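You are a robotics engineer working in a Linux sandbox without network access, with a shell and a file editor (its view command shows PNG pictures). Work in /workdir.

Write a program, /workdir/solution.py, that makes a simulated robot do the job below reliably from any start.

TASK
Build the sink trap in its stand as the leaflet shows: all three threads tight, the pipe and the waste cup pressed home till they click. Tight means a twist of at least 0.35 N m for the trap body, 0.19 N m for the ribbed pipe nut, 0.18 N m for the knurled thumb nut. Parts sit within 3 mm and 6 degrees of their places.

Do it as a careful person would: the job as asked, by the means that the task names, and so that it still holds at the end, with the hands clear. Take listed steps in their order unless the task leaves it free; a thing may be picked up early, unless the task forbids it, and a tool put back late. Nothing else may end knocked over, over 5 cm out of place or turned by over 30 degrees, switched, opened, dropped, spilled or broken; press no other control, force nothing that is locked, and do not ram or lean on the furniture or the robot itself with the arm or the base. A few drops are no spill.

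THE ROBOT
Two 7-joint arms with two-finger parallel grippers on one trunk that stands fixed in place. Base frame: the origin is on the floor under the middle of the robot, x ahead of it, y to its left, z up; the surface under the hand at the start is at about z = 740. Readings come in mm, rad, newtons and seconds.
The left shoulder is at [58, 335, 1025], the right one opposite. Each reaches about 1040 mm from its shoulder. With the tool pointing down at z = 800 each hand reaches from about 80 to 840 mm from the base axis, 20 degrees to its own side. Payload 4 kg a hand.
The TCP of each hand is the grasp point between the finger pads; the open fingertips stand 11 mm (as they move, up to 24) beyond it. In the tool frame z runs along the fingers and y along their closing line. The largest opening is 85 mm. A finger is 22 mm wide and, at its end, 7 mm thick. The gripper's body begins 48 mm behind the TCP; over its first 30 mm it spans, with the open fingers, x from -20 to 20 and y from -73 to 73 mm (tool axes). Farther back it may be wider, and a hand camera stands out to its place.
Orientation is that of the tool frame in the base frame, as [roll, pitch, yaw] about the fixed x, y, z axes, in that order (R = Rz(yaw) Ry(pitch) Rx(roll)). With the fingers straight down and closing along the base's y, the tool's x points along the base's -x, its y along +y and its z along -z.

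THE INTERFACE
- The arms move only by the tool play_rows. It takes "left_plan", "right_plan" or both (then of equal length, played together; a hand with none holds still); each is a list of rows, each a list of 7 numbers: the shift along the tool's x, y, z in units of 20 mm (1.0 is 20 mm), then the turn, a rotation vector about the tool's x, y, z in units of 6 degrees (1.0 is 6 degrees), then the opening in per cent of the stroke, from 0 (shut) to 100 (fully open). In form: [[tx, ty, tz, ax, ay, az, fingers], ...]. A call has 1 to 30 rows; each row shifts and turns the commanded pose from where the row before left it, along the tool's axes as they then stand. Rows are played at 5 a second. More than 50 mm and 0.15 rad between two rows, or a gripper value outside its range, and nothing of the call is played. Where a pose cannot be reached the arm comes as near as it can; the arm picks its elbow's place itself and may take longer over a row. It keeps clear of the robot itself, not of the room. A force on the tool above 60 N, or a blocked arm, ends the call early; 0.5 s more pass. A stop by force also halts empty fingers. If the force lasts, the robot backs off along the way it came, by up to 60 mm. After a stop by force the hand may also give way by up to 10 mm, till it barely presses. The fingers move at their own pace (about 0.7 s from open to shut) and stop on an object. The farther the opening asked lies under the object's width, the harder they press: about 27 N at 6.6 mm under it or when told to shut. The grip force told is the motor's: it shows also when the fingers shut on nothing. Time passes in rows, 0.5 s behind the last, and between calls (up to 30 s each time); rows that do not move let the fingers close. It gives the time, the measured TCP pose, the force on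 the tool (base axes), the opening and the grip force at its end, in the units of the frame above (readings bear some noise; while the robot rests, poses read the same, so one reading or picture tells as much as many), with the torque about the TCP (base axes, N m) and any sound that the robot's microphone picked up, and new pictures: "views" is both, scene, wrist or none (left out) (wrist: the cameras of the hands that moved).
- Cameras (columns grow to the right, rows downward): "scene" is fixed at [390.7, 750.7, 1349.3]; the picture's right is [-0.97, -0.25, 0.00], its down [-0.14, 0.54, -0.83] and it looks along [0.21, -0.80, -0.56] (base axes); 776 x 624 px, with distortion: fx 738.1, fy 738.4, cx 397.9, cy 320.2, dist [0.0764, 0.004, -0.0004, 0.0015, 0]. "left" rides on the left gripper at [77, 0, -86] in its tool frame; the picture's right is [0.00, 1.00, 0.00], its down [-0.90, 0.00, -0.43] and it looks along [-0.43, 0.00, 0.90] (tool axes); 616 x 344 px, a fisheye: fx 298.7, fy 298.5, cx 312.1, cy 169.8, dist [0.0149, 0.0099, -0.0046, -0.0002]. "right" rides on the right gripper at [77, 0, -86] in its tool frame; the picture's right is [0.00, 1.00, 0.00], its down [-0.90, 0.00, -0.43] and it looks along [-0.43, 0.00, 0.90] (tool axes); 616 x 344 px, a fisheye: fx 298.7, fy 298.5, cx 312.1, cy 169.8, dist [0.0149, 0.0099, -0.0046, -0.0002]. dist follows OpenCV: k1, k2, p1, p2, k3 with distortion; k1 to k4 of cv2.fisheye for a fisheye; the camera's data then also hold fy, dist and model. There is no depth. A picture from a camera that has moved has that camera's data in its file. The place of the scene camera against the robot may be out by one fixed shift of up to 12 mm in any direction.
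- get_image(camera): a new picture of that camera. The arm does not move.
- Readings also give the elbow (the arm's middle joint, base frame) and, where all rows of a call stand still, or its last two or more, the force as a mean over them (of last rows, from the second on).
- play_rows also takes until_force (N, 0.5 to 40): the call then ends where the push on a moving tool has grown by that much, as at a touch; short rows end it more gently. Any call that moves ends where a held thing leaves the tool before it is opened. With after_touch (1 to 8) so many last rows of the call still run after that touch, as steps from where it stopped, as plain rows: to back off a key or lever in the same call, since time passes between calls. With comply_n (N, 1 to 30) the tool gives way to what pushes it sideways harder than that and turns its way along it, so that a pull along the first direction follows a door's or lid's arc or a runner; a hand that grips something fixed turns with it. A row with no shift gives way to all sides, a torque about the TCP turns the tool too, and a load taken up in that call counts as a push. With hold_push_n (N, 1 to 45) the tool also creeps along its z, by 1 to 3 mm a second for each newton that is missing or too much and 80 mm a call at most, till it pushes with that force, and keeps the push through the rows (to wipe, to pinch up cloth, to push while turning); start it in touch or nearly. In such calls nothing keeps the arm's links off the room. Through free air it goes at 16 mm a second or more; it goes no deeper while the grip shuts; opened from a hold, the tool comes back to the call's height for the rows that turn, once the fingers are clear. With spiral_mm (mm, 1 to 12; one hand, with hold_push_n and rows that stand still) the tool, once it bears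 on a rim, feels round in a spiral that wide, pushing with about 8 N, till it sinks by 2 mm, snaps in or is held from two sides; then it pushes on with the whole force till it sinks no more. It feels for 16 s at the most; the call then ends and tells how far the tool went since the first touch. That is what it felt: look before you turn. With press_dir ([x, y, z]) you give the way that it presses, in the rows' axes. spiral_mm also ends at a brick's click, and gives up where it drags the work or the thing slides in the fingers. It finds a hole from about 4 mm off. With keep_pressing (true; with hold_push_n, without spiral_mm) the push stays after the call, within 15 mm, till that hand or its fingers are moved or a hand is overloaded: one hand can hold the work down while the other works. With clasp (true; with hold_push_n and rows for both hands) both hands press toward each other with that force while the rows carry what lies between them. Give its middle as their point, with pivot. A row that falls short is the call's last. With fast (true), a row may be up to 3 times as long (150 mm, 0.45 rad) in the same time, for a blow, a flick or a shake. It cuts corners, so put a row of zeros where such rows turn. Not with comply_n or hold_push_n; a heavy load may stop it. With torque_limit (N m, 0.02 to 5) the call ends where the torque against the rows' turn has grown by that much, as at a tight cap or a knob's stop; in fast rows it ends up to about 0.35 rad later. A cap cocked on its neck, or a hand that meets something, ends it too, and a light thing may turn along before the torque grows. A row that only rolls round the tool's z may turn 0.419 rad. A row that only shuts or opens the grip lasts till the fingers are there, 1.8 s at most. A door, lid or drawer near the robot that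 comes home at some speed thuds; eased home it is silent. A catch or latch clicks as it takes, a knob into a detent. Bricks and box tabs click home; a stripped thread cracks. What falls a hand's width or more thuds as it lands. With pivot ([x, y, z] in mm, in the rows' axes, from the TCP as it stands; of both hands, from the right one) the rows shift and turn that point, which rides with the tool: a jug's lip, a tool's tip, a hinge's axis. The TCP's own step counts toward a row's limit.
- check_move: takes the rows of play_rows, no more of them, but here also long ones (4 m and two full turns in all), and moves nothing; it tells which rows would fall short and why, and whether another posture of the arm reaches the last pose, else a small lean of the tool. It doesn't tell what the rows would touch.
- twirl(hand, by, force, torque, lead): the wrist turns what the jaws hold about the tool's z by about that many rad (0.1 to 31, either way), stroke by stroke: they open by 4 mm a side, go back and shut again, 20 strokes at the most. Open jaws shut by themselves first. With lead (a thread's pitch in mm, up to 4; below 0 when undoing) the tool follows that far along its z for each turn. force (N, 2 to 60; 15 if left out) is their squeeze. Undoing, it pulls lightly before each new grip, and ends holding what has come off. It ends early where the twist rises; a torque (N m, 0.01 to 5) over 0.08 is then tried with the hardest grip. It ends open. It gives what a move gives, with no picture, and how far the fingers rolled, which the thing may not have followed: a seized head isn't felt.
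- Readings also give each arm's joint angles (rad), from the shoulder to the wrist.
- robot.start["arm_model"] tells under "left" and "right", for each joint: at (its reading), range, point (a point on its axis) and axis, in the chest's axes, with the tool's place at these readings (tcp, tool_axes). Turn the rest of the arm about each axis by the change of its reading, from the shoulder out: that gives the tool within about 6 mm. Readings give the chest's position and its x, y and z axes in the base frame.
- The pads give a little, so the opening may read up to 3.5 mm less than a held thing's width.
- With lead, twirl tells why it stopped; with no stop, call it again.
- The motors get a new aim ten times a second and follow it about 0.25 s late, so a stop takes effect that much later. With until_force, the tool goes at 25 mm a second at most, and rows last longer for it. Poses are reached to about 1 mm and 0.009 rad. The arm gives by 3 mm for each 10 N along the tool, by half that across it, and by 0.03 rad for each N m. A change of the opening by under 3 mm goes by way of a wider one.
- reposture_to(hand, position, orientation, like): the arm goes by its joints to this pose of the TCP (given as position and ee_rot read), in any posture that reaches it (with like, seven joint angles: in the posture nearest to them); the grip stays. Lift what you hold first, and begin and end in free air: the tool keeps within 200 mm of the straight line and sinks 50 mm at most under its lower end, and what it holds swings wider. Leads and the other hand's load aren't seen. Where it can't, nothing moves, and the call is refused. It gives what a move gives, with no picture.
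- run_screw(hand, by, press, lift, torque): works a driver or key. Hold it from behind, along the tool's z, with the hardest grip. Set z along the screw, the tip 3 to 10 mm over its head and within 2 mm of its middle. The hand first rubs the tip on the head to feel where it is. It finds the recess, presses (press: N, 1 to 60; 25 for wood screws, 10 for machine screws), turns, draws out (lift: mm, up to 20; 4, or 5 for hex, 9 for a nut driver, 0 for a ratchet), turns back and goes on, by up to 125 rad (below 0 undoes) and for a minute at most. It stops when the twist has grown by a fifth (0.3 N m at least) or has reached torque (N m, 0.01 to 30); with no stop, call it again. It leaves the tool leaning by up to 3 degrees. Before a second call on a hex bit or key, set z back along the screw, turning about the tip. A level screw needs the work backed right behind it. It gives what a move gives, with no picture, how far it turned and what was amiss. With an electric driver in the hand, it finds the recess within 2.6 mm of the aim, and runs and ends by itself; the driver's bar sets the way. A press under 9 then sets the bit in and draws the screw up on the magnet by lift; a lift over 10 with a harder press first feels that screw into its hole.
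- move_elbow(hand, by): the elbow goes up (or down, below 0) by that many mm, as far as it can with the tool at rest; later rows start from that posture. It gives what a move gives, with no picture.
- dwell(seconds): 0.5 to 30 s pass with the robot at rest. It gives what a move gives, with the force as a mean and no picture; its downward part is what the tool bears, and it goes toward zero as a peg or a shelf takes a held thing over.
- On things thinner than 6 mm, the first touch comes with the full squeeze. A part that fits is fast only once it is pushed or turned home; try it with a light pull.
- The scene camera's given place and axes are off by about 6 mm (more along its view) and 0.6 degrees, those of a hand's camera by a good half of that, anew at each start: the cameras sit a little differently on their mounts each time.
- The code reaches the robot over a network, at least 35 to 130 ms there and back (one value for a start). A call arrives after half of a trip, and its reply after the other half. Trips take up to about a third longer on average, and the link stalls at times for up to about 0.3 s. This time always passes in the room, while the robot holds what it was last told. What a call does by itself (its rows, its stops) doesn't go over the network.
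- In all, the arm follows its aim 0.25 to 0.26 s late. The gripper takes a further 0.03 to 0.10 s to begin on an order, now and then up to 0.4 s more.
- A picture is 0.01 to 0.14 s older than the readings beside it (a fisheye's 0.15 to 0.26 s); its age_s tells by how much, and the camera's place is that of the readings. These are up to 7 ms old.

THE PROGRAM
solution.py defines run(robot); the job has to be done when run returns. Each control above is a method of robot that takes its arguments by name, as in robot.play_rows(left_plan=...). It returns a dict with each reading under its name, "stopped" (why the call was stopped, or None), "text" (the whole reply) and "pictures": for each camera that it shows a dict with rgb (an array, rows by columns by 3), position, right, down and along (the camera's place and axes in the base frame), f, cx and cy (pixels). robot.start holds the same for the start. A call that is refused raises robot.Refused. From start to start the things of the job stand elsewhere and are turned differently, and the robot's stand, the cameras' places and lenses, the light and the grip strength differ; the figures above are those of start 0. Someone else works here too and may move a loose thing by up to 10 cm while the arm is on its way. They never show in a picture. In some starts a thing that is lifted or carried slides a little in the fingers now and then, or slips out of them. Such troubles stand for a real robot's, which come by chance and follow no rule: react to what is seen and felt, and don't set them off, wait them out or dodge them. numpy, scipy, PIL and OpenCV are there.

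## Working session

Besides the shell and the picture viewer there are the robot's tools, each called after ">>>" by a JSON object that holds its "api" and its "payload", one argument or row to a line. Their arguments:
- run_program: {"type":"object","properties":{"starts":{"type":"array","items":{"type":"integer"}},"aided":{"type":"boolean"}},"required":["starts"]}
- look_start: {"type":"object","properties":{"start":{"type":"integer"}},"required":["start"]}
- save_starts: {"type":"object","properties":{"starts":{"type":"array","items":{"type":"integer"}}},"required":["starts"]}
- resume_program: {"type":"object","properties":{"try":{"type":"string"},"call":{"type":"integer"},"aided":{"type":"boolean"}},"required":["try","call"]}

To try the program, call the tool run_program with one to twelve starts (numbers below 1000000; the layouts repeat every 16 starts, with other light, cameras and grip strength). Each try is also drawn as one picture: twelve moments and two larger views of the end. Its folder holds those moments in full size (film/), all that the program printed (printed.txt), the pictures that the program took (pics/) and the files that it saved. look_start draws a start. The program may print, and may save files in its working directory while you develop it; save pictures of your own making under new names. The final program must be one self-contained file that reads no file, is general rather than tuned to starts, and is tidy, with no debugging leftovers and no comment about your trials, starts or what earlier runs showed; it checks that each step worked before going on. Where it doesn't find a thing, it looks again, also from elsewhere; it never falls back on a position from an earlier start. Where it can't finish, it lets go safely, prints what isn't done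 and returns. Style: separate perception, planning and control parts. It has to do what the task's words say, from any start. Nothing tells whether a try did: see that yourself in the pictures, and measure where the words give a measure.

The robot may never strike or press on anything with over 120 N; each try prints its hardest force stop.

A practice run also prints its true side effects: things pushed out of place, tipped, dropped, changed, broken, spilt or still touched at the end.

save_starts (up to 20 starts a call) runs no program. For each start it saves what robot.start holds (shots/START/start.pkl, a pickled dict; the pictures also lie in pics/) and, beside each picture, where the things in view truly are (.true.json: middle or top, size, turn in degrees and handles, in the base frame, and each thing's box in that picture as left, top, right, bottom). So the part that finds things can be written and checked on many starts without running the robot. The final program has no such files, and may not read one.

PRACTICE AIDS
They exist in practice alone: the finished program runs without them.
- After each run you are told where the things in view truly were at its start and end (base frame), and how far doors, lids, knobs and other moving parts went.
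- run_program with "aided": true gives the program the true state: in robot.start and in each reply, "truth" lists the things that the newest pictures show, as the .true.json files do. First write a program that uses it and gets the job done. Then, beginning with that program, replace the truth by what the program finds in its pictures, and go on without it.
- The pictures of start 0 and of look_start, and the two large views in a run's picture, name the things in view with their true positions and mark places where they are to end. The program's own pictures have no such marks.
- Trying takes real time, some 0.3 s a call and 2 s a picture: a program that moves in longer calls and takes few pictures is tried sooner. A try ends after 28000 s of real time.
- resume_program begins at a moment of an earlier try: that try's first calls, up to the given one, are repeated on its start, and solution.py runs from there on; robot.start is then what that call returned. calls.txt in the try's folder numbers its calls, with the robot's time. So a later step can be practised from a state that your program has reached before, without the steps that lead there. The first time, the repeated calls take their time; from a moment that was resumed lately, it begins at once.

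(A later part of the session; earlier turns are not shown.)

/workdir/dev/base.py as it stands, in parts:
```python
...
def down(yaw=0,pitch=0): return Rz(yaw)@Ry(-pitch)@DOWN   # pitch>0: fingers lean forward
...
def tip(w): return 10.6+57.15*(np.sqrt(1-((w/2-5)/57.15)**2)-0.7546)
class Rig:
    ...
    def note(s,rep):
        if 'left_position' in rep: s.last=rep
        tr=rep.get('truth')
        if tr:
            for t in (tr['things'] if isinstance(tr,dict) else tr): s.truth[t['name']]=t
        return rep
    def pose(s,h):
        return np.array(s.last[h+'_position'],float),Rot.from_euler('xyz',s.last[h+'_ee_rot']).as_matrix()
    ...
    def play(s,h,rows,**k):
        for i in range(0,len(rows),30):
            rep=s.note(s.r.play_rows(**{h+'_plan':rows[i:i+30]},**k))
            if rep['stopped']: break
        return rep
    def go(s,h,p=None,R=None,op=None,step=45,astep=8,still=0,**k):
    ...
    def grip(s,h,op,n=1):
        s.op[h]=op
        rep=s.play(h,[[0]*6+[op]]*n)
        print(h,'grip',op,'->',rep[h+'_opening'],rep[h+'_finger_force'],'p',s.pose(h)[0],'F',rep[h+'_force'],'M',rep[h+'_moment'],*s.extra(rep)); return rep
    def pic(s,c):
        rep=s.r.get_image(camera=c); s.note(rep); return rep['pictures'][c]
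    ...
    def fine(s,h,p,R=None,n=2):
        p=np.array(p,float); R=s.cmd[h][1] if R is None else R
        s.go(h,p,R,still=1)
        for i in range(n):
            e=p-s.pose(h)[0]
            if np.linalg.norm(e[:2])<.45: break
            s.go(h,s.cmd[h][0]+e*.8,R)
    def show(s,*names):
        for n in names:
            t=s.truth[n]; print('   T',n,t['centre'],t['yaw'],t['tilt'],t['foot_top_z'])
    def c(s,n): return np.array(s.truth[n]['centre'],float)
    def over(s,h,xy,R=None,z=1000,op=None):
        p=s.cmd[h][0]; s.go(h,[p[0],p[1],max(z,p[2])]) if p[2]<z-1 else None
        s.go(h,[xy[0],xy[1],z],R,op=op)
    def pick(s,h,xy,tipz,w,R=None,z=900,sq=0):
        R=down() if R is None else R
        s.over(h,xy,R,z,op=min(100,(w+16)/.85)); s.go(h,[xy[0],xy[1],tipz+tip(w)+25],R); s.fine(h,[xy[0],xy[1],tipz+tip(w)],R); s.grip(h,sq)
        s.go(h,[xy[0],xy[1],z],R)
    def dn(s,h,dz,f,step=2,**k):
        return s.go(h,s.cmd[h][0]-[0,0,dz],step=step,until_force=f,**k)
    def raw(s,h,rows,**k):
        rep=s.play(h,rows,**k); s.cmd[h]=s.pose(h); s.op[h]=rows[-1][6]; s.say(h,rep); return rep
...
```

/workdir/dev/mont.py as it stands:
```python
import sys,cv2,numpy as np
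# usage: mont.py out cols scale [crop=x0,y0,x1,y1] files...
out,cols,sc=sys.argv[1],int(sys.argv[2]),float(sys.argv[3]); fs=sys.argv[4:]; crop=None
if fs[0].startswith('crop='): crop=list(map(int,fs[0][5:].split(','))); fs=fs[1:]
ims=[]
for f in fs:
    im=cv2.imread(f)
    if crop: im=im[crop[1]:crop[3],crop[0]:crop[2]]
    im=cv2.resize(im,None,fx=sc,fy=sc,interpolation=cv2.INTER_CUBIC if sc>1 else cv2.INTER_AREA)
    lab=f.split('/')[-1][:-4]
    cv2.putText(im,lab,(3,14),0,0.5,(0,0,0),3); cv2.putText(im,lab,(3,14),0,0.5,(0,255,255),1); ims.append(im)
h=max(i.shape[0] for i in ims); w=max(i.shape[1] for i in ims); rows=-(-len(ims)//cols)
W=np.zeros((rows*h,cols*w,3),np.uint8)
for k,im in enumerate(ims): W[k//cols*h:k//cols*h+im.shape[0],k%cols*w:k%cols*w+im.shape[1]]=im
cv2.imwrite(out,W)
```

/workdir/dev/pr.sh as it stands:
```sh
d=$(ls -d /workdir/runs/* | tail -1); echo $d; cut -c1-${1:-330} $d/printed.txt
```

View /workdir/w/b.png

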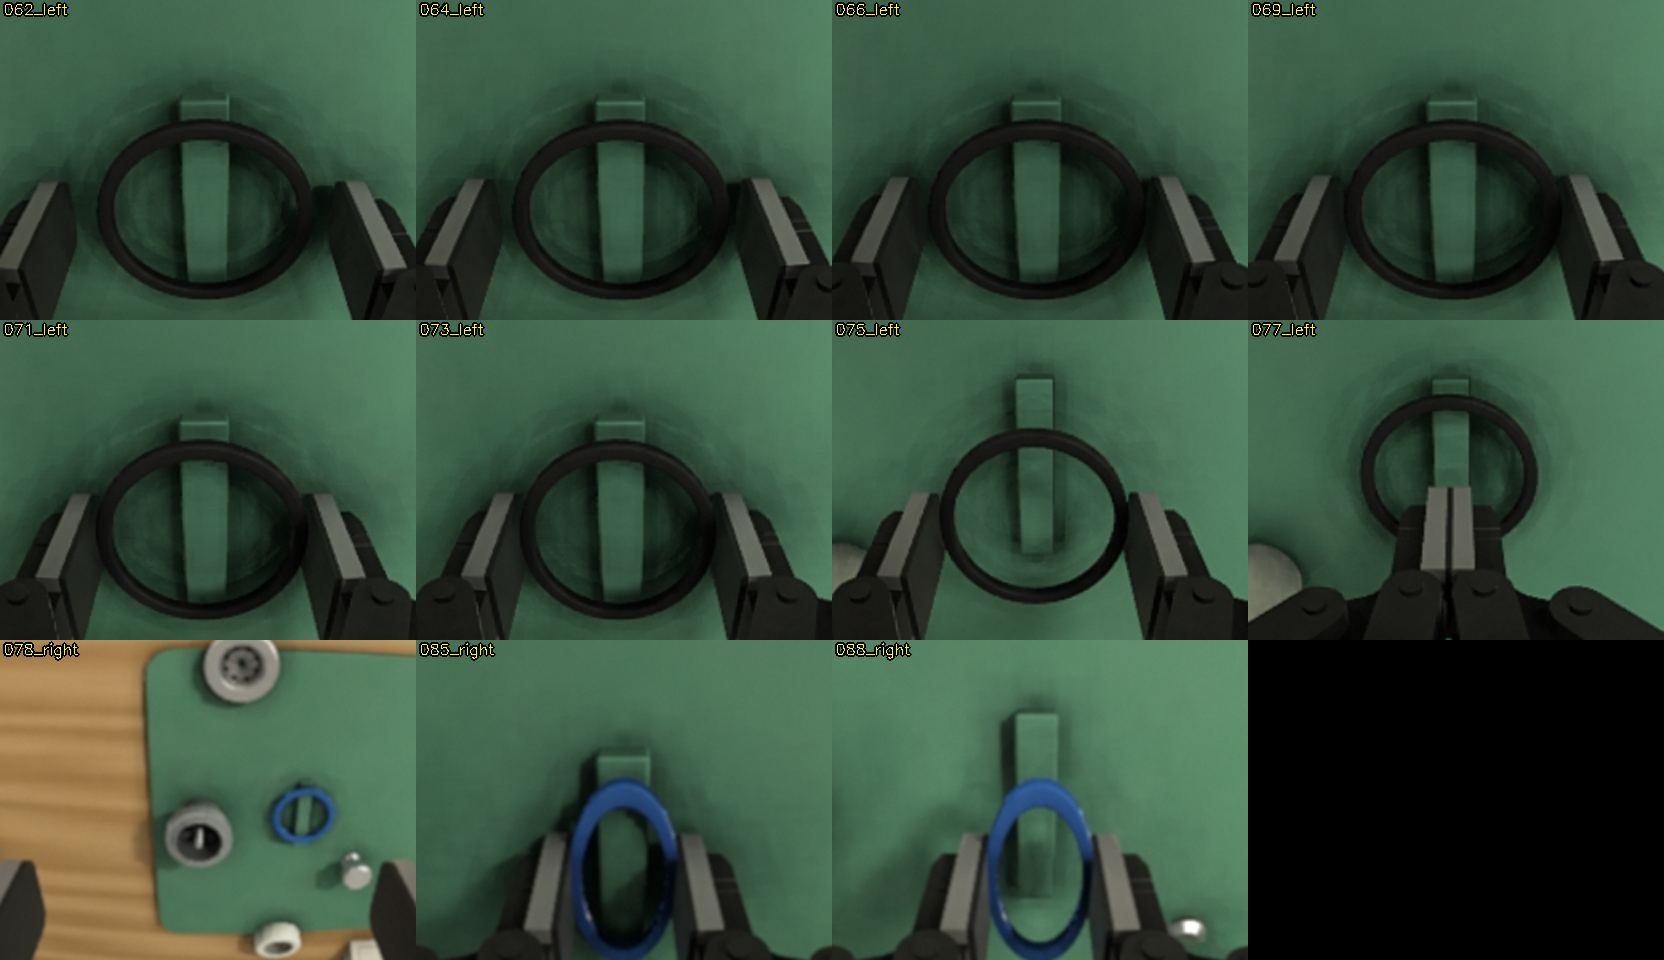

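```bash
cd /workdir; cat > dev/e6.py <<'E'
def run(robot):
    g=Rig(robot)
    for h,n,D,ws in (('left','bowl seal',58,(54,50,45,38)),('right','pipe seal',39,(36,32,27)),('right','sink gasket',58,(54,50,45))):
        for w in ws:
            b=g.c(n)
            if b[2]>760 or b[2]<754: print('lost'); break
            g.over(h,b,down(),830,op=(D+12)/.85); g.go(h,[b[0],b[1],790]); g.fine(h,[b[0],b[1],749+tip(w)])
            rep=g.play(h,[[0]*6+[x/.85] for x in np.linspace(D+5,w,4)]+[[0]*6+[w/.85]]); g.op[h]=w/.85
            out=[]
            def m():
                t=g.truth[n]; out.append((round(g.pose(h)[0][2]-t['centre'][2],1),t['tilt']))
            m(); g.go(h,[b[0],b[1],790],step=10); m()
            for i in range(3):
                g.note(robot.dwell(seconds=3)); m()
            g.go(h,[b[0],b[1],880]); m(); g.go(h,[b[0],b[1],790]); m()
            print(n,w,g.last[h+'_opening'],g.last[h+'_finger_force'],[(float(a),b) for a,b in out],g.truth[n]['size'])
            g.pic(h)
            g.go(h,[b[0],b[1],749+tip(w)+.5],step=10); g.grip(h,(D+10)/.85); g.go(h,[b[0],b[1],800])
E
cat dev/base.py dev/e6.py > solution.py
```

```text
(no output)
```

>>> {"api": "run_program", "payload": {
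  "starts": [5],
  "aided": true
}}

```text
start 5: the program ran to its end; ended at 260 s after 163 calls; force stops 0; side effects: none; picture: runs/008_start5/film.png
truly, at the start (base frame, mm): trap stand middle [655.0, -40.0, 769.0], turned -90.0 degrees; trap bowl middle [776.0, -82.0, 778.0], turned 4.0 degrees; bowl seal middle [705.0, 120.0, 756.0], turned -90.0 degrees; pipe seal middle [745.0, -190.0, 757.0], turned -90.0 degrees; sink gasket middle [650.0, -310.0, 756.0], turned -90.0 degrees; steel waste flange middle [382.0, -124.0, 748.0], turned -56.0 degrees; trap body middle [536.0, 277.0, 781.0], turned -100.0 degrees; inlet pipe middle [702.0, 201.0, 786.0], turned -158.0 degrees; ribbed pipe nut middle [594.0, -190.0, 756.0], turned 18.0 degrees; waste cup middle [754.0, -395.0, 771.0], turned -102.0 degrees; knurled thumb nut middle [534.0, -15.0, 762.0], turned -167.0 degrees; green drying board middle [655.0, -40.0, 747.0], turned -90.0 degrees
truly, at the end (base frame, mm): trap stand middle [655.0, -40.0, 769.0], turned -90.0 degrees; trap bowl middle [776.0, -82.0, 778.0], turned 4.0 degrees; bowl seal middle [707.0, 120.0, 756.0], turned -90.0 degrees; pipe seal middle [744.0, -185.0, 757.0], turned -88.0 degrees; sink gasket middle [650.0, -315.0, 756.0], turned -91.0 degrees; trap body middle [536.0, 277.0, 781.0], turned -100.0 degrees; inlet pipe middle [707.0, 254.0, 762.0], turned 179.0 degrees; ribbed pipe nut middle [594.0, -190.0, 756.0], turned 18.0 degrees; waste cup middle [754.0, -395.0, 771.0], turned -102.0 degrees; knurled thumb nut middle [534.0, -15.0, 762.0], turned -167.0 degrees; green drying board middle [655.0, -40.0, 747.0], turned -90.0 degrees; sink trap leaflet middle [927.0, -16.0, 873.0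], turned -90.0 degrees
bowl seal 54 54.3 0.2 [(13.2, 0), (34.3, 1), (34.2, 0), (34.2, 0), (34.2, 0), (125.7, 0), (35.4, 0)] [58.0, 58.0, 4.0]
left grip 80.0 -> 68.3 0.1 p [705.  119.1 769.4] F [-0.4, 0.6, 0.8] M [0.02, -0.06, -0.03]
bowl seal 50 49.7 0.1 [(13.9, 0), (19.8, 0), (34.0, 0), (34.0, 0), (34.0, 0), (124.1, 0), (32.9, 0)] [58.0, 58.0, 4.0]
left grip 80.0 -> 67.5 0.1 p [705.8 119.5 779.2] F [0.1, 0.3, -0.3] M [0.0, -0.01, 0.0]
bowl seal 45 44.2 0.1 [(15.0, 0), (34.5, 3), (35.1, 0), (35.1, 0), (35.1, 0), (125.3, 0), (35.2, 0)] [58.0, 58.0, 4.0]
left grip 80.0 -> 68.4 0.0 p [706.8 119.3 779.3] F [0.3, 0.3, 0.5] M [0.03, 0.0, 0.04]
bowl seal 38 37.6 0.0 [(15.9, 0), (22.1, 0), (34.7, 0), (34.7, 0), (34.7, 0), (125.7, 0), (34.8, 0)] [58.0, 58.0, 4.0]
left grip 80.0 -> 67.3 0.1 p [706.8 119.9 780.7] F [0.5, -0.3, 0.2] M [-0.02, 0.03, 0.01]
pipe seal 36 36.4 0.0 [(15.5, 0), (17.8, 1), (32.8, 0), (32.8, 0), (32.8, 0), (123.9, 0), (33.7, 0)] [39.0, 39.0, 6.0]
right grip 57.64705882352941 -> 49.2 0.1 p [ 745.7 -190.2  772.6] F [0.4, -0.6, 0.0] M [0.0, -0.03, 0.03]
pipe seal 32 31.6 0.1 [(15.5, 0), (21.8, 1), (33.3, 0), (33.3, 0), (33.3, 0), (122.4, 0), (33.5, 0)] [39.0, 39.0, 6.0]
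right grip 57.64705882352941 -> 48.8 0.1 p [ 746.1 -186.   783.3] F [0.2, 0.0, -0.7] M [0.0, 0.01, -0.02]
pipe seal 27 26.8 0.0 [(16.0, 0), (20.8, 0), (32.4, 0), (32.4, 0), (32.4, 0), (122.2, 0), (31.6, 0)] [39.0, 39.0, 6.0]
right grip 57.64705882352941 -> 48.7 0.1 p [ 745.1 -184.9  783.2] F [0.6, -0.5, -0.1] M [0.0, -0.02, 0.02]
sink gasket 54 54.0 0.0 [(13.0, 0), (18.9, 0), (33.6, 0), (33.6, 0), (33.6, 0), (123.8, 0), (34.1, 0)] [58.0, 58.0, 4.0]
right grip 80.0 -> 68.5 0.1 p [ 650.5 -310.5  769.9] F [-0.2, 0.1, -0.9] M [0.0, 0.0, 0.01]
sink gasket 50 50.1 0.1 [(14.2, 0), (32.2, 16), (33.9, 0), (33.9, 0), (33.9, 0), (123.5, 0), (34.8, 0)] [58.0, 58.0, 4.0]
right grip 80.0 -> 68.0 0.1 p [ 650.6 -311.6  779.4] F [0.4, -0.9, -0.2] M [-0.04, 0.0, -0.01]
sink gasket 45 45.7 0.0 [(14.7, 0), (18.6, 1), (33.4, 0), (33.4, 0), (33.4, 0), (123.2, 0), (33.0, 0)] [58.0, 58.0, 4.0]
right grip 80.0 -> 67.9 0.1 p [ 650.6 -311.   774.2] F [-1.0, 0.0, 0.4] M [-0.01, -0.04, 0.02]
```

```bash
cd /workdir; sh dev/pr.sh 200 | grep -v grip;  d=$(ls -d runs/* | tail -1); python3 dev/mont.py w/b.png 5 1.2 crop=182,90,442,290 $(ls $d/pics/*t.png | grep -v 000_)
```

```text
/workdir/runs/008_start5
bowl seal 54 54.3 0.2 [(13.2, 0), (34.3, 1), (34.2, 0), (34.2, 0), (34.2, 0), (125.7, 0), (35.4, 0)] [58.0, 58.0, 4.0]
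bowl seal 50 49.7 0.1 [(13.9, 0), (19.8, 0), (34.0, 0), (34.0, 0), (34.0, 0), (124.1, 0), (32.9, 0)] [58.0, 58.0, 4.0]
bowl seal 45 44.2 0.1 [(15.0, 0), (34.5, 3), (35.1, 0), (35.1, 0), (35.1, 0), (125.3, 0), (35.2, 0)] [58.0, 58.0, 4.0]
bowl seal 38 37.6 0.0 [(15.9, 0), (22.1, 0), (34.7, 0), (34.7, 0), (34.7, 0), (125.7, 0), (34.8, 0)] [58.0, 58.0, 4.0]
pipe seal 36 36.4 0.0 [(15.5, 0), (17.8, 1), (32.8, 0), (32.8, 0), (32.8, 0), (123.9, 0), (33.7, 0)] [39.0, 39.0, 6.0]
pipe seal 32 31.6 0.1 [(15.5, 0), (21.8, 1), (33.3, 0), (33.3, 0), (33.3, 0), (122.4, 0), (33.5, 0)] [39.0, 39.0, 6.0]
pipe seal 27 26.8 0.0 [(16.0, 0), (20.8, 0), (32.4, 0), (32.4, 0), (32.4, 0), (122.2, 0), (31.6, 0)] [39.0, 39.0, 6.0]
sink gasket 54 54.0 0.0 [(13.0, 0), (18.9, 0), (33.6, 0), (33.6, 0), (33.6, 0), (123.8, 0), (34.1, 0)] [58.0, 58.0, 4.0]
sink gasket 50 50.1 0.1 [(14.2, 0), (32.2, 16), (33.9, 0), (33.9, 0), (33.9, 0), (123.5, 0), (34.8, 0)] [58.0, 58.0, 4.0]
sink gasket 45 45.7 0.0 [(14.7, 0), (18.6, 1), (33.4, 0), (33.4, 0), (33.4, 0), (123.2, 0), (33.0, 0)] [58.0, 58.0, 4.0]
```

View /workdir/w/b.png

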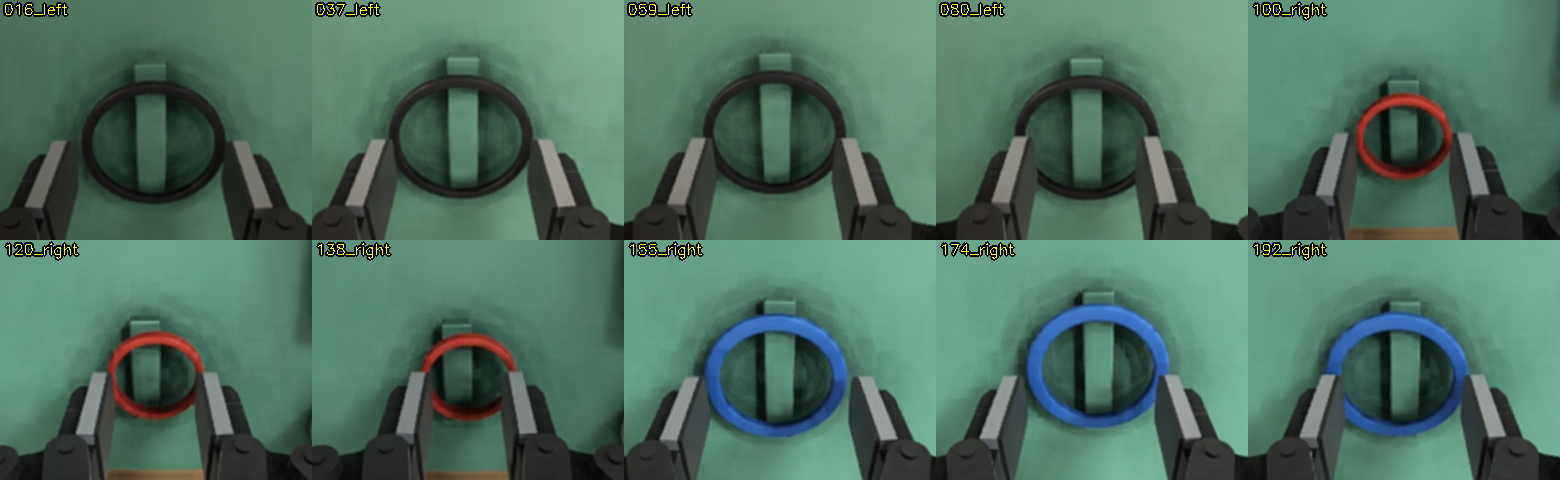

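```bash
cd /workdir; cat > dev/e7.py <<'E'
def run(robot):
    g=Rig(robot)
    for h,n,D in (('left','bowl seal',58),('right','pipe seal',39),('right','sink gasket',58)):
        for mode in ('squash','pinch'):
            b=g.c(n)
            if b[2]>760 or b[2]<754: print('lost'); break
            if mode=='pinch': b[1]+=D/2-2.5
            w0=D+12 if mode=='squash' else 14
            g.over(h,b,down(),830,op=w0/.85); g.go(h,[b[0],b[1],790]); g.fine(h,[b[0],b[1],748.5+tip(D*.46 if mode=='squash' else 4)])
            g.grip(h,0)
            out=[]
            def m():
                t=g.truth[n]; out.append((round(g.pose(h)[0][2]-t['centre'][2],1),t['tilt']))
            m(); g.go(h,[b[0],b[1],790],step=10); m(); g.pic(h)
            for i in range(3):
                g.note(robot.dwell(seconds=3)); m()
            g.go(h,[b[0],b[1],880]); m(); g.go(h,[b[0],b[1],790]); m()
            print(n,mode,g.last[h+'_opening'],g.last[h+'_finger_force'],[(float(a),b) for a,b in out],g.truth[n]['centre'])
            g.pic(h)
            g.go(h,[b[0],b[1],749+tip(20)+.5],step=10); g.grip(h,w0/.85); g.go(h,[b[0],b[1],800])
E
cat dev/base.py dev/e7.py > solution.py
```

```text
(no output)
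```

>>> {"api": "run_program", "payload": {
  "starts": [15],
  "aided": true
}}

```text
start 15: the program ran to its end; ended at 151 s after 104 calls; force stops 0; side effects: none; picture: runs/009_start15/film.png
truly, at the start (base frame, mm): trap stand middle [605.0, -40.0, 769.0], turned -90.0 degrees; trap bowl middle [436.0, -116.0, 776.0], turned -113.0 degrees; bowl seal middle [655.0, 120.0, 756.0], turned -90.0 degrees; pipe seal middle [695.0, -190.0, 757.0], turned -90.0 degrees; sink gasket middle [600.0, -310.0, 756.0], turned -90.0 degrees; steel waste flange middle [487.0, -233.0, 754.0], turned 119.0 degrees; trap body middle [692.0, 323.0, 781.0], turned -4.0 degrees; inlet pipe middle [500.0, 192.0, 786.0], turned -94.0 degrees; ribbed pipe nut middle [597.0, -158.0, 756.0], turned -84.0 degrees; waste cup middle [729.0, -281.0, 771.0], turned 146.0 degrees; knurled thumb nut middle [391.0, 124.0, 756.0], turned -60.0 degrees; green drying board middle [605.0, -40.0, 747.0], turned -90.0 degrees
truly, at the end (base frame, mm): trap stand middle [605.0, -40.0, 769.0], turned -90.0 degrees; trap bowl middle [436.0, -116.0, 776.0], turned -113.0 degrees; bowl seal middle [655.0, 121.0, 756.0], turned -90.0 degrees; pipe seal middle [695.0, -189.0, 757.0], turned -87.0 degrees; sink gasket middle [599.0, -308.0, 756.0], turned -89.0 degrees; steel waste flange middle [487.0, -233.0, 754.0], turned 119.0 degrees; trap body middle [692.0, 323.0, 781.0], turned -4.0 degrees; inlet pipe middle [500.0, 192.0, 786.0], turned -94.0 degrees; ribbed pipe nut middle [597.0, -158.0, 756.0], turned -84.0 degrees; waste cup middle [729.0, -281.0, 771.0], turned 146.0 degrees; knurled thumb nut middle [391.0, 124.0, 756.0], turned -60.0 degrees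; green drying board middle [605.0, -40.0, 747.0], turned -90.0 degrees; sink trap leaflet middle [897.0, 21.0, 873.0], turned -90.0 degrees
left grip 0 -> 26.3 33.4 p [655.9 119.4 774.5] F [-0.2, 0.1, 3.6] M [0.01, 0.12, 0.02]
bowl seal squash 26.3 33.6 [(17.5, 4), (17.1, 4), (17.9, 4), (17.9, 4), (17.9, 4), (17.7, 4), (17.9, 4)] [654.0, 119.0, 771.0]
left grip 82.3529411764706 -> 70.2 0.1 p [654.8 119.3 773.5] F [-0.5, 0.4, 0.2] M [-0.01, 0.02, 0.0]
left grip 0 -> 6.4 34.2 p [654.6 147.4 773.9] F [-0.2, -0.3, -0.3] M [0.0, -0.01, 0.01]
bowl seal pinch 6.4 34.1 [(16.9, 5), (17.3, 5), (17.1, 5), (17.1, 5), (17.1, 5), (17.0, 5), (16.5, 5)] [656.0, 121.0, 775.0]
left grip 16.47058823529412 -> 13.8 0.0 p [655.3 146.3 774. ] F [-0.4, -0.6, -0.1] M [0.02, -0.02, 0.02]
right grip 0 -> 17.9 34.3 p [ 695.1 -190.1  774.7] F [0.1, 0.2, 1.2] M [-0.01, 0.01, 0.01]
pipe seal squash 17.9 34.8 [(17.7, 0), (18.0, 0), (17.5, 0), (17.5, 0), (17.5, 0), (17.9, 0), (17.9, 0)] [696.0, -189.0, 773.0]
right grip 60.0 -> 50.7 0.0 p [ 694.8 -189.3  773.8] F [-0.2, 0.5, -0.4] M [-0.01, 0.02, -0.01]
right grip 0 -> 6.6 34.4 p [ 696.  -175.9  777.8] F [-4.9, -5.3, 17.8] M [-0.25, 0.13, 0.01]
pipe seal pinch 6.6 34.8 [(19.8, 1), (20.7, 1), (20.8, 1), (20.8, 1), (20.8, 1), (20.4, 1), (20.3, 1)] [694.0, -189.0, 768.0]
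right grip 16.47058823529412 -> 13.7 0.2 p [ 694.7 -172.3  777.9] F [-0.5, 1.7, 2.1] M [0.01, -0.01, -0.01]
right grip 0 -> 26.6 31.9 p [ 600.4 -310.1  775. ] F [0.9, -0.4, 2.8] M [-0.03, 0.01, 0.03]
sink gasket squash 26.6 32.1 [(19.0, 2), (18.1, 2), (18.9, 2), (18.9, 2), (18.9, 2), (18.4, 2), (17.9, 2)] [601.0, -310.0, 771.0]
right grip 82.3529411764706 -> 71.0 0.2 p [ 600.3 -310.1  773.4] F [0.2, 0.4, -0.6] M [-0.01, 0.01, 0.02]
right grip 0 -> 8.7 35.0 p [ 600.2 -284.   773.3] F [0.3, 0.6, 0.1] M [-0.02, -0.01, 0.02]
sink gasket pinch 8.7 34.9 [(16.3, 3), (17.2, 3), (17.3, 3), (17.3, 3), (17.3, 3), (17.1, 3), (16.5, 3)] [599.0, -309.0, 773.0]
right grip 16.47058823529412 -> 14.6 0.0 p [ 599.5 -283.6  773.3] F [0.1, -0.4, -0.2] M [-0.03, -0.03, 0.02]
```

```bash
cd /workdir; d=$(ls -d runs/* | tail -1); python3 dev/mont.py w/b.png 6 1.2 crop=182,90,442,290 $(ls $d/pics/*t.png | grep -v 000_)
```

```text
(no output)
```

View /workdir/w/b.png

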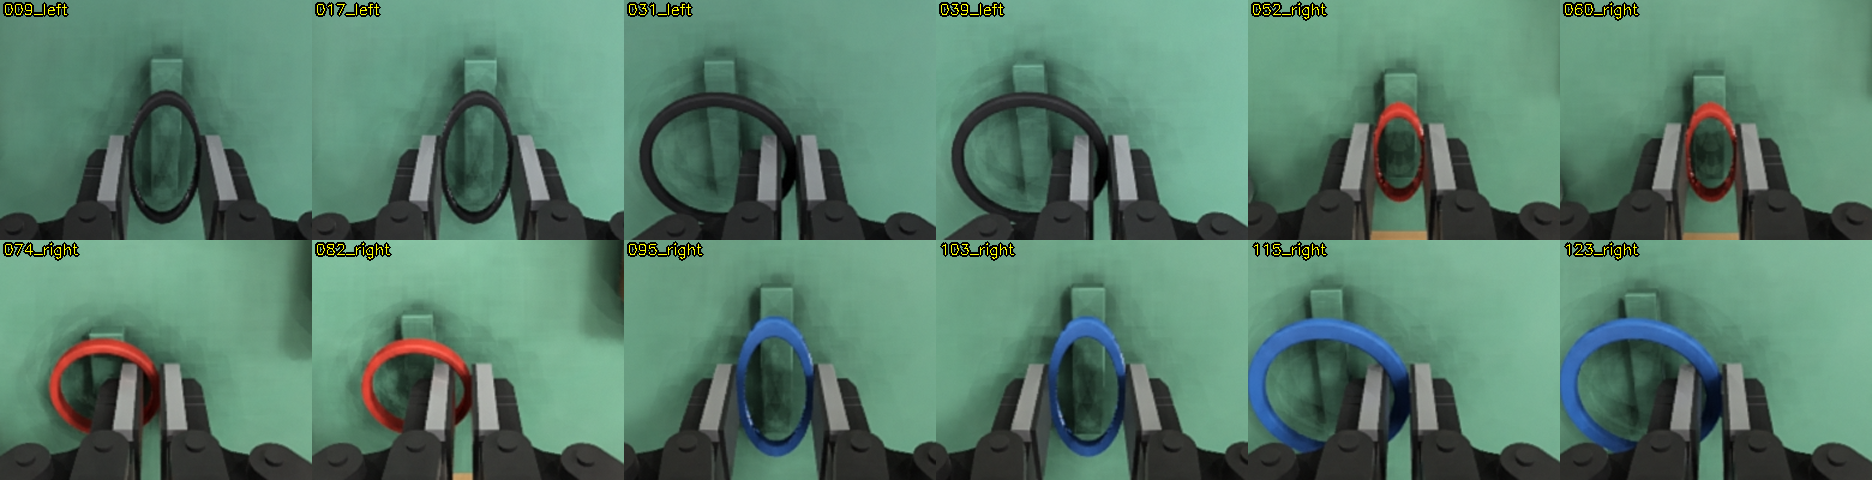

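```bash
cd /workdir; cat >> dev/base.py <<'E'
    def yawto(s,h,p,y0,y1,pitch=0):
        n=int(abs(y1-y0)//90)+1; p0=s.cmd[h][0]
        for i in range(1,n+1): s.go(h,p0+(np.array(p)-p0)*i/n,down(y0+(y1-y0)*i/n,pitch))
    def ringpick(s,h,n,D,z=900,R=None):
        b=s.c(n); R=down() if R is None else R
        s.over(h,b,R,z,op=(D+10)/.85); s.go(h,[b[0],b[1],790]); s.fine(h,[b[0],b[1],748.7+tip(D*.46)]); s.grip(h,0); s.go(h,[b[0],b[1],z])
    def joints(s,h): print(h,s.last[h+'_joint angles'],s.last[h+'_elbow'])
def side(az,pitch): return down(az+180,-pitch)
E
cat > dev/e8.py <<'E'
def run(robot):
    g=Rig(robot)
    h='left'; g.pic('scene')
    S=np.array([526.5,17.3])
    g.ringpick(h,'bowl seal',58); g.pic(h); g.show('bowl seal')
    g.over(h,S,z=900); g.fine(h,[S[0],S[1],829+24+1.5]); g.pic(h); g.show('bowl seal')
    g.raw(h,[[0,0,.1,0,0,0,67],[0,0,.1,0,0,0,67],[0,0,.15,0,0,0,67],[0,0,.15,0,0,0,67]]); g.pic(h); g.show('bowl seal')
    g.grip(h,80); g.go(h,[S[0],S[1],900]); g.pic(h); g.show('bowl seal','trap bowl')
    t=g.truth['trap body']; b=g.c('trap body'); a=np.radians(t['yaw']); b=b[:2]-10.5*np.array([np.cos(a),np.sin(a)])
    R=down(t['yaw']+180)
    g.pick(h,b,747+30,56,R,z=940)
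    h='right'; az=55
    g.go(h,[450,-200,980],op=100); g.yawto(h,[450,-200,980],0,az+180); g.joints(h)
    R=side(az,78); d=R[:,2]; P=np.array([S[0],S[1],805.])
    g.go(h,P-d*90+[0,0,100],R); g.joints(h)
    g.go(h,P-d*90,R); g.joints(h); g.pic(h); g.go(h,P-d*40); g.fine(h,P-d*8); g.pic(h); g.grip(h,0); g.joints(h); g.pic('scene'); g.show('bowl seal','trap bowl','trap stand')
    h='left'; R=down(az+30)
    g.over(h,S,R,z=940); g.fine(h,[S[0],S[1],829+50+5]); g.pic(h); g.show('trap body')
    g.dn(h,25,6,step=1); g.pic('scene'); g.pic('right'); g.show('trap body','trap bowl','bowl seal')
E
cat dev/base.py dev/e8.py > solution.py
```

```text
(no output)
```

>>> {"api": "resume_program", "payload": {
  "try": "005_start11",
  "call": 43,
  "aided": true
}}

```text
start 11: the program ran to its end; ended at 107 s after 48 calls; force stops 0; side effects: trap body is still touched; picture: runs/010_start11/film.png
truly, at the start (base frame, mm): trap stand middle [526.0, 17.0, 769.0], turned -110.0 degrees; trap bowl middle [570.0, 227.0, 778.0], turned -16.0 degrees; bowl seal middle [655.0, 170.0, 756.0], turned -90.0 degrees; pipe seal middle [695.0, -140.0, 757.0], turned -90.0 degrees; sink gasket middle [600.0, -260.0, 756.0], turned -90.0 degrees; steel waste flange middle [461.0, -322.0, 754.0], turned -160.0 degrees; trap body middle [623.0, 380.0, 781.0], turned -116.0 degrees; inlet pipe middle [705.0, 92.0, 786.0], turned -176.0 degrees; ribbed pipe nut middle [763.0, -271.0, 756.0], turned -30.0 degrees; waste cup middle [606.0, -356.0, 771.0], turned -157.0 degrees; knurled thumb nut middle [659.0, -203.0, 762.0], turned 100.0 degrees; green drying board middle [605.0, 10.0, 747.0], turned -90.0 degrees
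truly, at the end (base frame, mm): trap stand middle [526.0, 17.0, 769.0], turned -110.0 degrees; trap bowl middle [526.0, 17.0, 798.0], turned 23.0 degrees; bowl seal middle [528.0, 12.0, 827.0], turned -83.0 degrees; pipe seal middle [695.0, -140.0, 757.0], turned -90.0 degrees; sink gasket middle [600.0, -260.0, 756.0], turned -90.0 degrees; steel waste flange middle [461.0, -322.0, 754.0], turned -160.0 degrees; trap body middle [549.0, 87.0, 905.0], turned -100.0 degrees; inlet pipe middle [705.0, 92.0, 786.0], turned -176.0 degrees; ribbed pipe nut middle [763.0, -271.0, 756.0], turned -30.0 degrees; knurled thumb nut middle [659.0, -203.0, 762.0], turned 100.0 degrees; green drying board middle [605.0, 10.0, 747.0], turned -90.0 degrees; sink trap leaflet middle [884.0, 26.0, 873.0], turned -92.0 degrees
84.9 0.0 t 89.7 right hand out of reach, approached as far as the arm can: row 1 (row 1: joint 7 at its end (1 is at the shoulder); short by 22.0 mm and 0.017 rad)
r at [500.4 -29.4 826.9] err [-16.91 -31.79  15.85] rot [ 0.   -0.   -0.97] F [0.2, -0.9, 0.4] M [-0.01, 0.01, -0.02] op 84.9 0.2 t 90.8 right hand out of reach, approached as far as the arm can: row 1 (row 1: joint 7 at its end (1 is at the shoulder); short by 40.0 mm and 0.017 rad)
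r at [501.  -27.7 825.6] err [-16.69 -30.53  14.89] rot [-0.   -0.   -1.49] F [1.3, -0.1, 0.1] M [0.0, 0.02, -0.02] op 84.9 0.0 t 91.5 right hand out of reach, approached as far as the arm can: row 1 (row 1: joint 7 at its end (1 is at the shoulder); short by 38.0 mm and 0.017 rad)
right grip 0 -> 0.1 32.9 p [501.4 -27.8 824.8] F [0.7, 1.1, 0.7] M [0.01, 0.03, 0.02]
right [0.054, 1.522, -1.813, 1.463, 1.576, 1.848, 3.058] [482.4, -320.1, 1052.1]
   T bowl seal [528.0, 12.0, 827.0] -83.0 18 [815.0, 839.0]
   T trap bowl [526.0, 17.0, 798.0] 23.0 0 [767.0, 829.0]
   T trap stand [526.0, 17.0, 769.0] -110.0 0 [747.0, 791.0]
l at [551.5  98.1 938.1] err [25.  80.8 -1.9] rot [-0.09  0.22 -4.58] F [0.1, -0.3, 0.3] M [-0.01, 0.01, -0.01] op 56.9 40.2 t 95.5 left hand out of reach, approached as far as the arm can: row 8 (row 8: the arm would meet the other arm; short by 38.0 mm and 0.035 rad)
l at [551.5  98.4 938.3] err [25.  81.1 54.3] rot [0. 0. 0.] F [0.6, -0.6, -0.9] M [0.0, 0.0, 0.0] op 56.9 40.7 t 96.2 left hand out of reach, approached as far as the arm can: row 1 (row 1: the arm would meet the other arm; short by 34.0 mm and 0.0 rad)
l at [551.5  98.4 938.2] err [20.   64.88 43.34] rot [0. 0. 0.] F [-0.2, 0.4, -1.1] M [-0.02, -0.05, 0.04] op 56.9 40.7 t 97.0 left hand out of reach, approached as far as the arm can: row 1 (row 1: the arm would meet the other arm; short by 41.0 mm and 0.0 rad)
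l at [551.5  98.4 938.2] err [20.   64.88 43.36] rot [0. 0. 0.] F [0.2, 0.0, -0.5] M [-0.02, 0.03, -0.03] op 56.9 40.4 t 97.7 left hand out of reach, approached as far as the arm can: row 1 (row 1: the arm would meet the other arm; short by 41.0 mm and 0.0 rad)
   T trap body [549.0, 87.0, 923.0] -100.0 0 [889.0, 957.0]
l at [551.1  98.6 920.2] err [-0.4  0.2  7. ] rot [ 0.11 -0.02  0.  ] F [-0.5, 0.5, -0.5] M [0.03, -0.01, -0.02] op 56.9 39.9 t 106.7
   T trap body [549.0, 87.0, 905.0] -100.0 0 [871.0, 939.0]
   T trap bowl [526.0, 17.0, 798.0] 23.0 0 [767.0, 829.0]
   T bowl seal [528.0, 12.0, 827.0] -83.0 18 [815.0, 839.0]
```

```bash
cd /workdir; sh dev/pr.sh 200 | head -12; d=$(ls -d runs/* | tail -1); tail -1 $d/calls.txt; python3 dev/mont.py w/b.png 3 1 crop=0,0,616,400 $(ls $d/pics/*.png | grep -v 000_| tail -n 10 | grep -v scene ) $(ls $d/pics/*scene.png | tail -1)
```

```text
/workdir/runs/010_start11
left grip 0 -> 26.4 41.2 p [654.9 169.8 773.4] F [-0.7, -0.3, 0.4] M [-0.01, 0.03, 0.03]
   T bowl seal [652.0, 170.0, 881.0] -90.0 0 [879.0, 884.0]
   T bowl seal [527.0, 17.0, 836.0] -90.0 0 [833.0, 838.0]
l at [526.2  16.6 842.3] ypr [ 0.03 -0.11  0.02] F [-0.1, 0.7, 0.4] M [0.01, -0.01, -0.02] op 57.2 0.0 j7 2.145 t 66.5
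   T bowl seal [528.0, 12.0, 827.0] -83.0 18 [815.0, 840.0]
left grip 80 -> 68.0 0.1 p [526.2  16.6 842.4] F [-0.9, 0.5, -0.3] M [-0.01, 0.01, 0.0]
   T bowl seal [528.0, 12.0, 827.0] -83.0 18 [815.0, 839.0]
   T trap bowl [526.0, 17.0, 798.0] 23.0 0 [767.0, 829.0]
left grip 0 -> 56.9 40.0 p [628.4 389.4 796. ] F [0.2, -0.5, 0.3] M [-0.04, -0.01, -0.02]
r at [ 449.1 -199.8  980.1] err [-0.9  0.2  0.1] rot [  0.16  -0.02 -74.36] F [-0.3, -0.2, 0.0] M [0.01, 0.04, -0.02] op 84.9 0.0 t 84.5 right hand out of reach, approached as far as the arm can: row 
r at [ 447.8 -199.2  979.7] err [-2.2  0.8 -0.3] rot [   0.12   -0.04 -152.12] F [-0.2, 0.5, 0.3] M [0.0, 0.01, -0.01] op 84.9 0.0 t 85.3 right hand out of reach, approached as far as the arm can: row
91 106.8 s get_image
```

View /workdir/w/b.png

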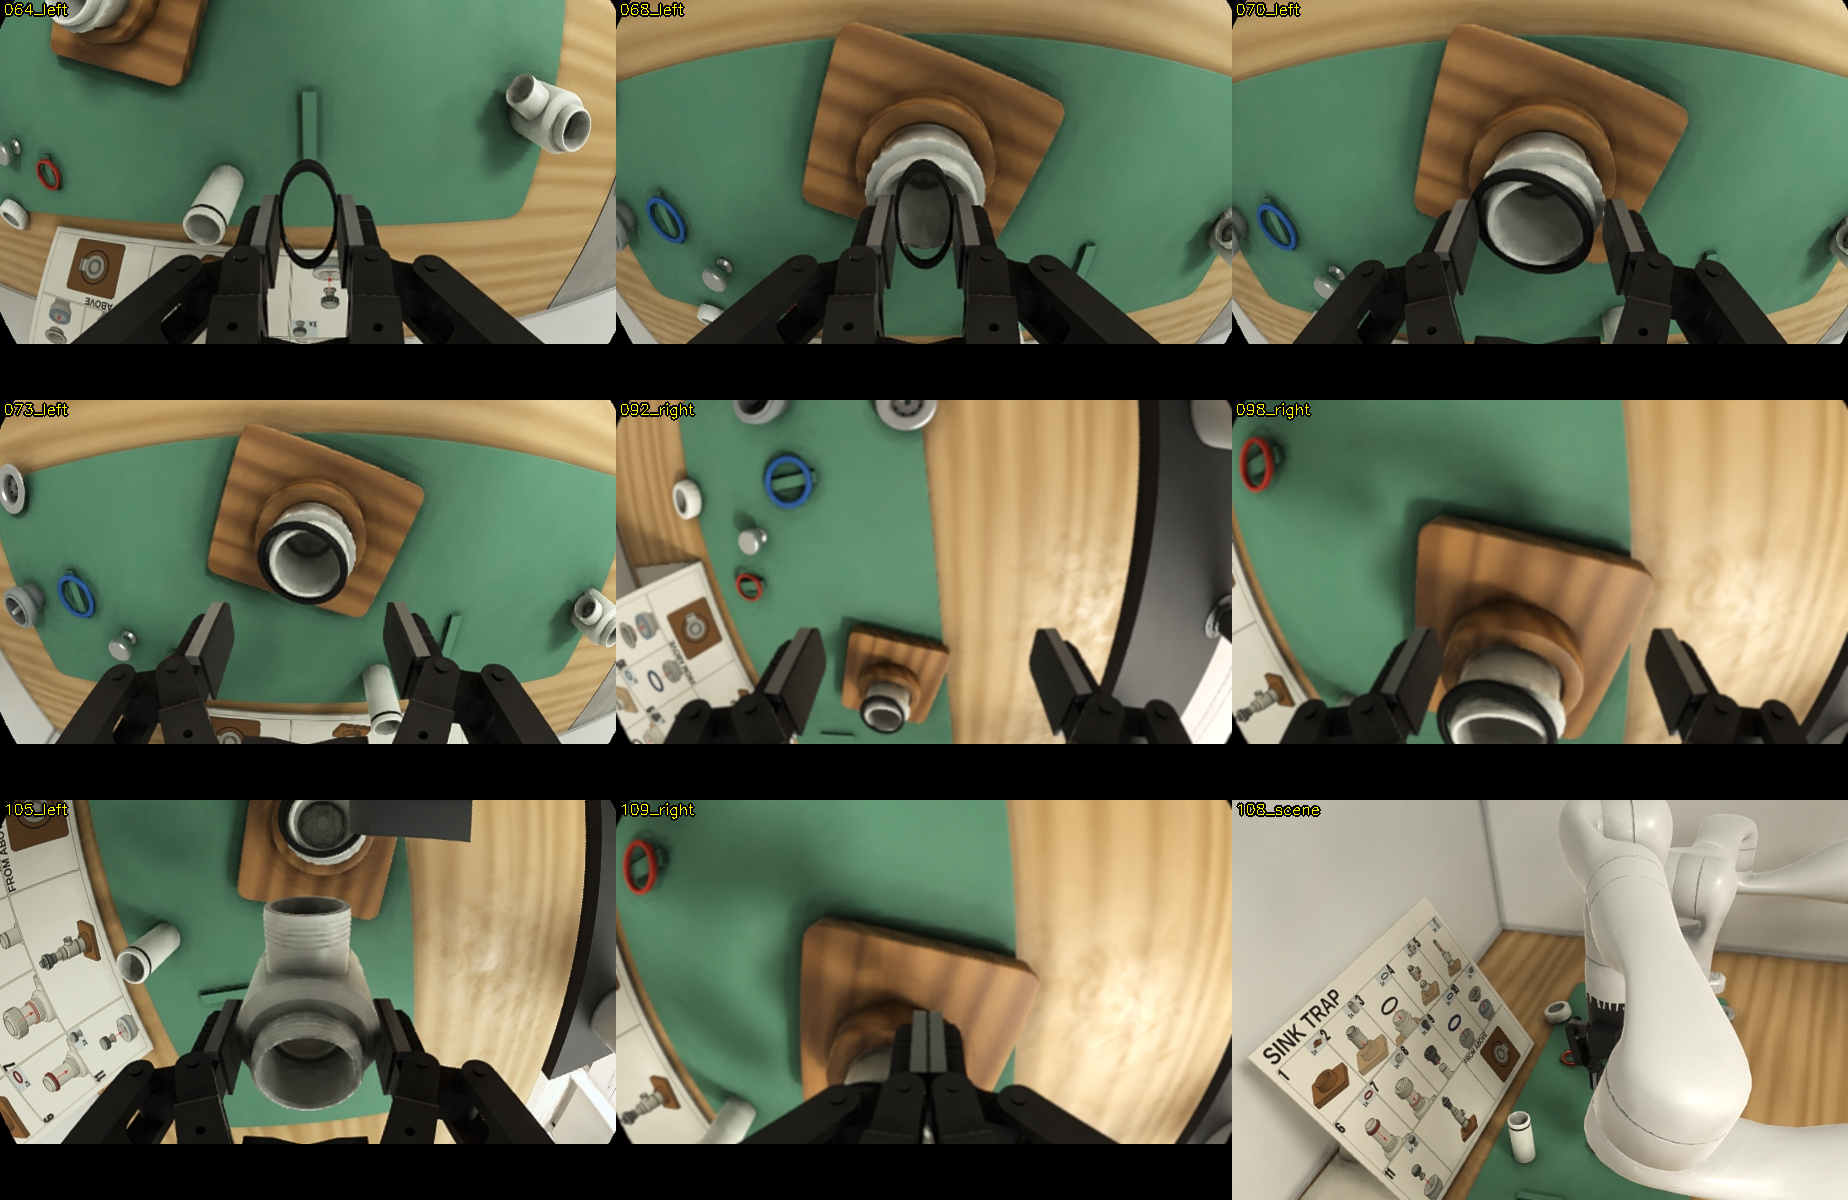

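```bash
cd /workdir; sed -n 52,60p runs/010_start11/calls.txt; cat >> dev/base.py <<'E'
def ringrows(w0,ws,dz):
    rows=[]; w=w0
    for w1,d in zip(ws,dz):
        rows.append([0,0,(tip(w)-tip(w1)+d)/20,0,0,0,w1/.85]); w=w1
    return rows
E
cat > dev/e9.py <<'E'
def run(robot):
    g=Rig(robot)
    h='left'; g.pic('scene')
    S=np.array([526.5,17.3])
    g.ringpick(h,'bowl seal',58); g.pic(h); g.show('bowl seal')
    g.over(h,S,z=900); g.fine(h,[S[0],S[1],829+24+1]); g.pic(h); g.show('bowl seal')
    g.raw(h,ringrows(26,[34,42,48,52,56,56,56,56],[0,0,0,0,2,3,3,0])); g.pic(h); g.show('bowl seal')
    g.grip(h,80); g.go(h,[S[0],S[1],900]); g.pic(h); g.show('bowl seal','trap bowl')
    t=g.truth['trap body']; b=g.c('trap body'); a=np.radians(t['yaw']); b=b[:2]-10.5*np.array([np.cos(a),np.sin(a)])
    R=down(t['yaw']+180)
    g.pick(h,b,747+30,56,R,z=940)
    h='right'; az=55
    g.go(h,[450,-200,980],op=100); g.yawto(h,[450,-200,980],0,az-180); g.joints(h)
    R=side(az,78); d=R[:,2]; P=np.array([S[0],S[1],805.])
    g.go(h,P-d*90+[0,0,100],R); g.joints(h)
    g.go(h,P-d*90,R); g.joints(h); g.pic(h); g.go(h,P-d*40); g.fine(h,P-d*8); g.pic(h); g.grip(h,0); g.joints(h); g.pic('scene'); g.show('bowl seal','trap bowl','trap stand')
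    h='left'; R=down(az+30)
    g.over(h,S,R,z=940); g.fine(h,[S[0],S[1],829+50+5]); g.pic(h); g.show('trap body')
    g.dn(h,25,6,step=1); g.pic('scene'); g.pic('right'); g.show('trap body','trap bowl','bowl seal')
E
cat dev/base.py dev/e9.py > solution.py
```

```text
52 62.2 s play_rows
53 62.2 s get_image
54 63.8 s play_rows
55 64.9 s play_rows
56 65.0 s get_image
57 66.5 s play_rows
58 66.5 s get_image
59 67.5 s play_rows
60 68.5 s play_rows
```

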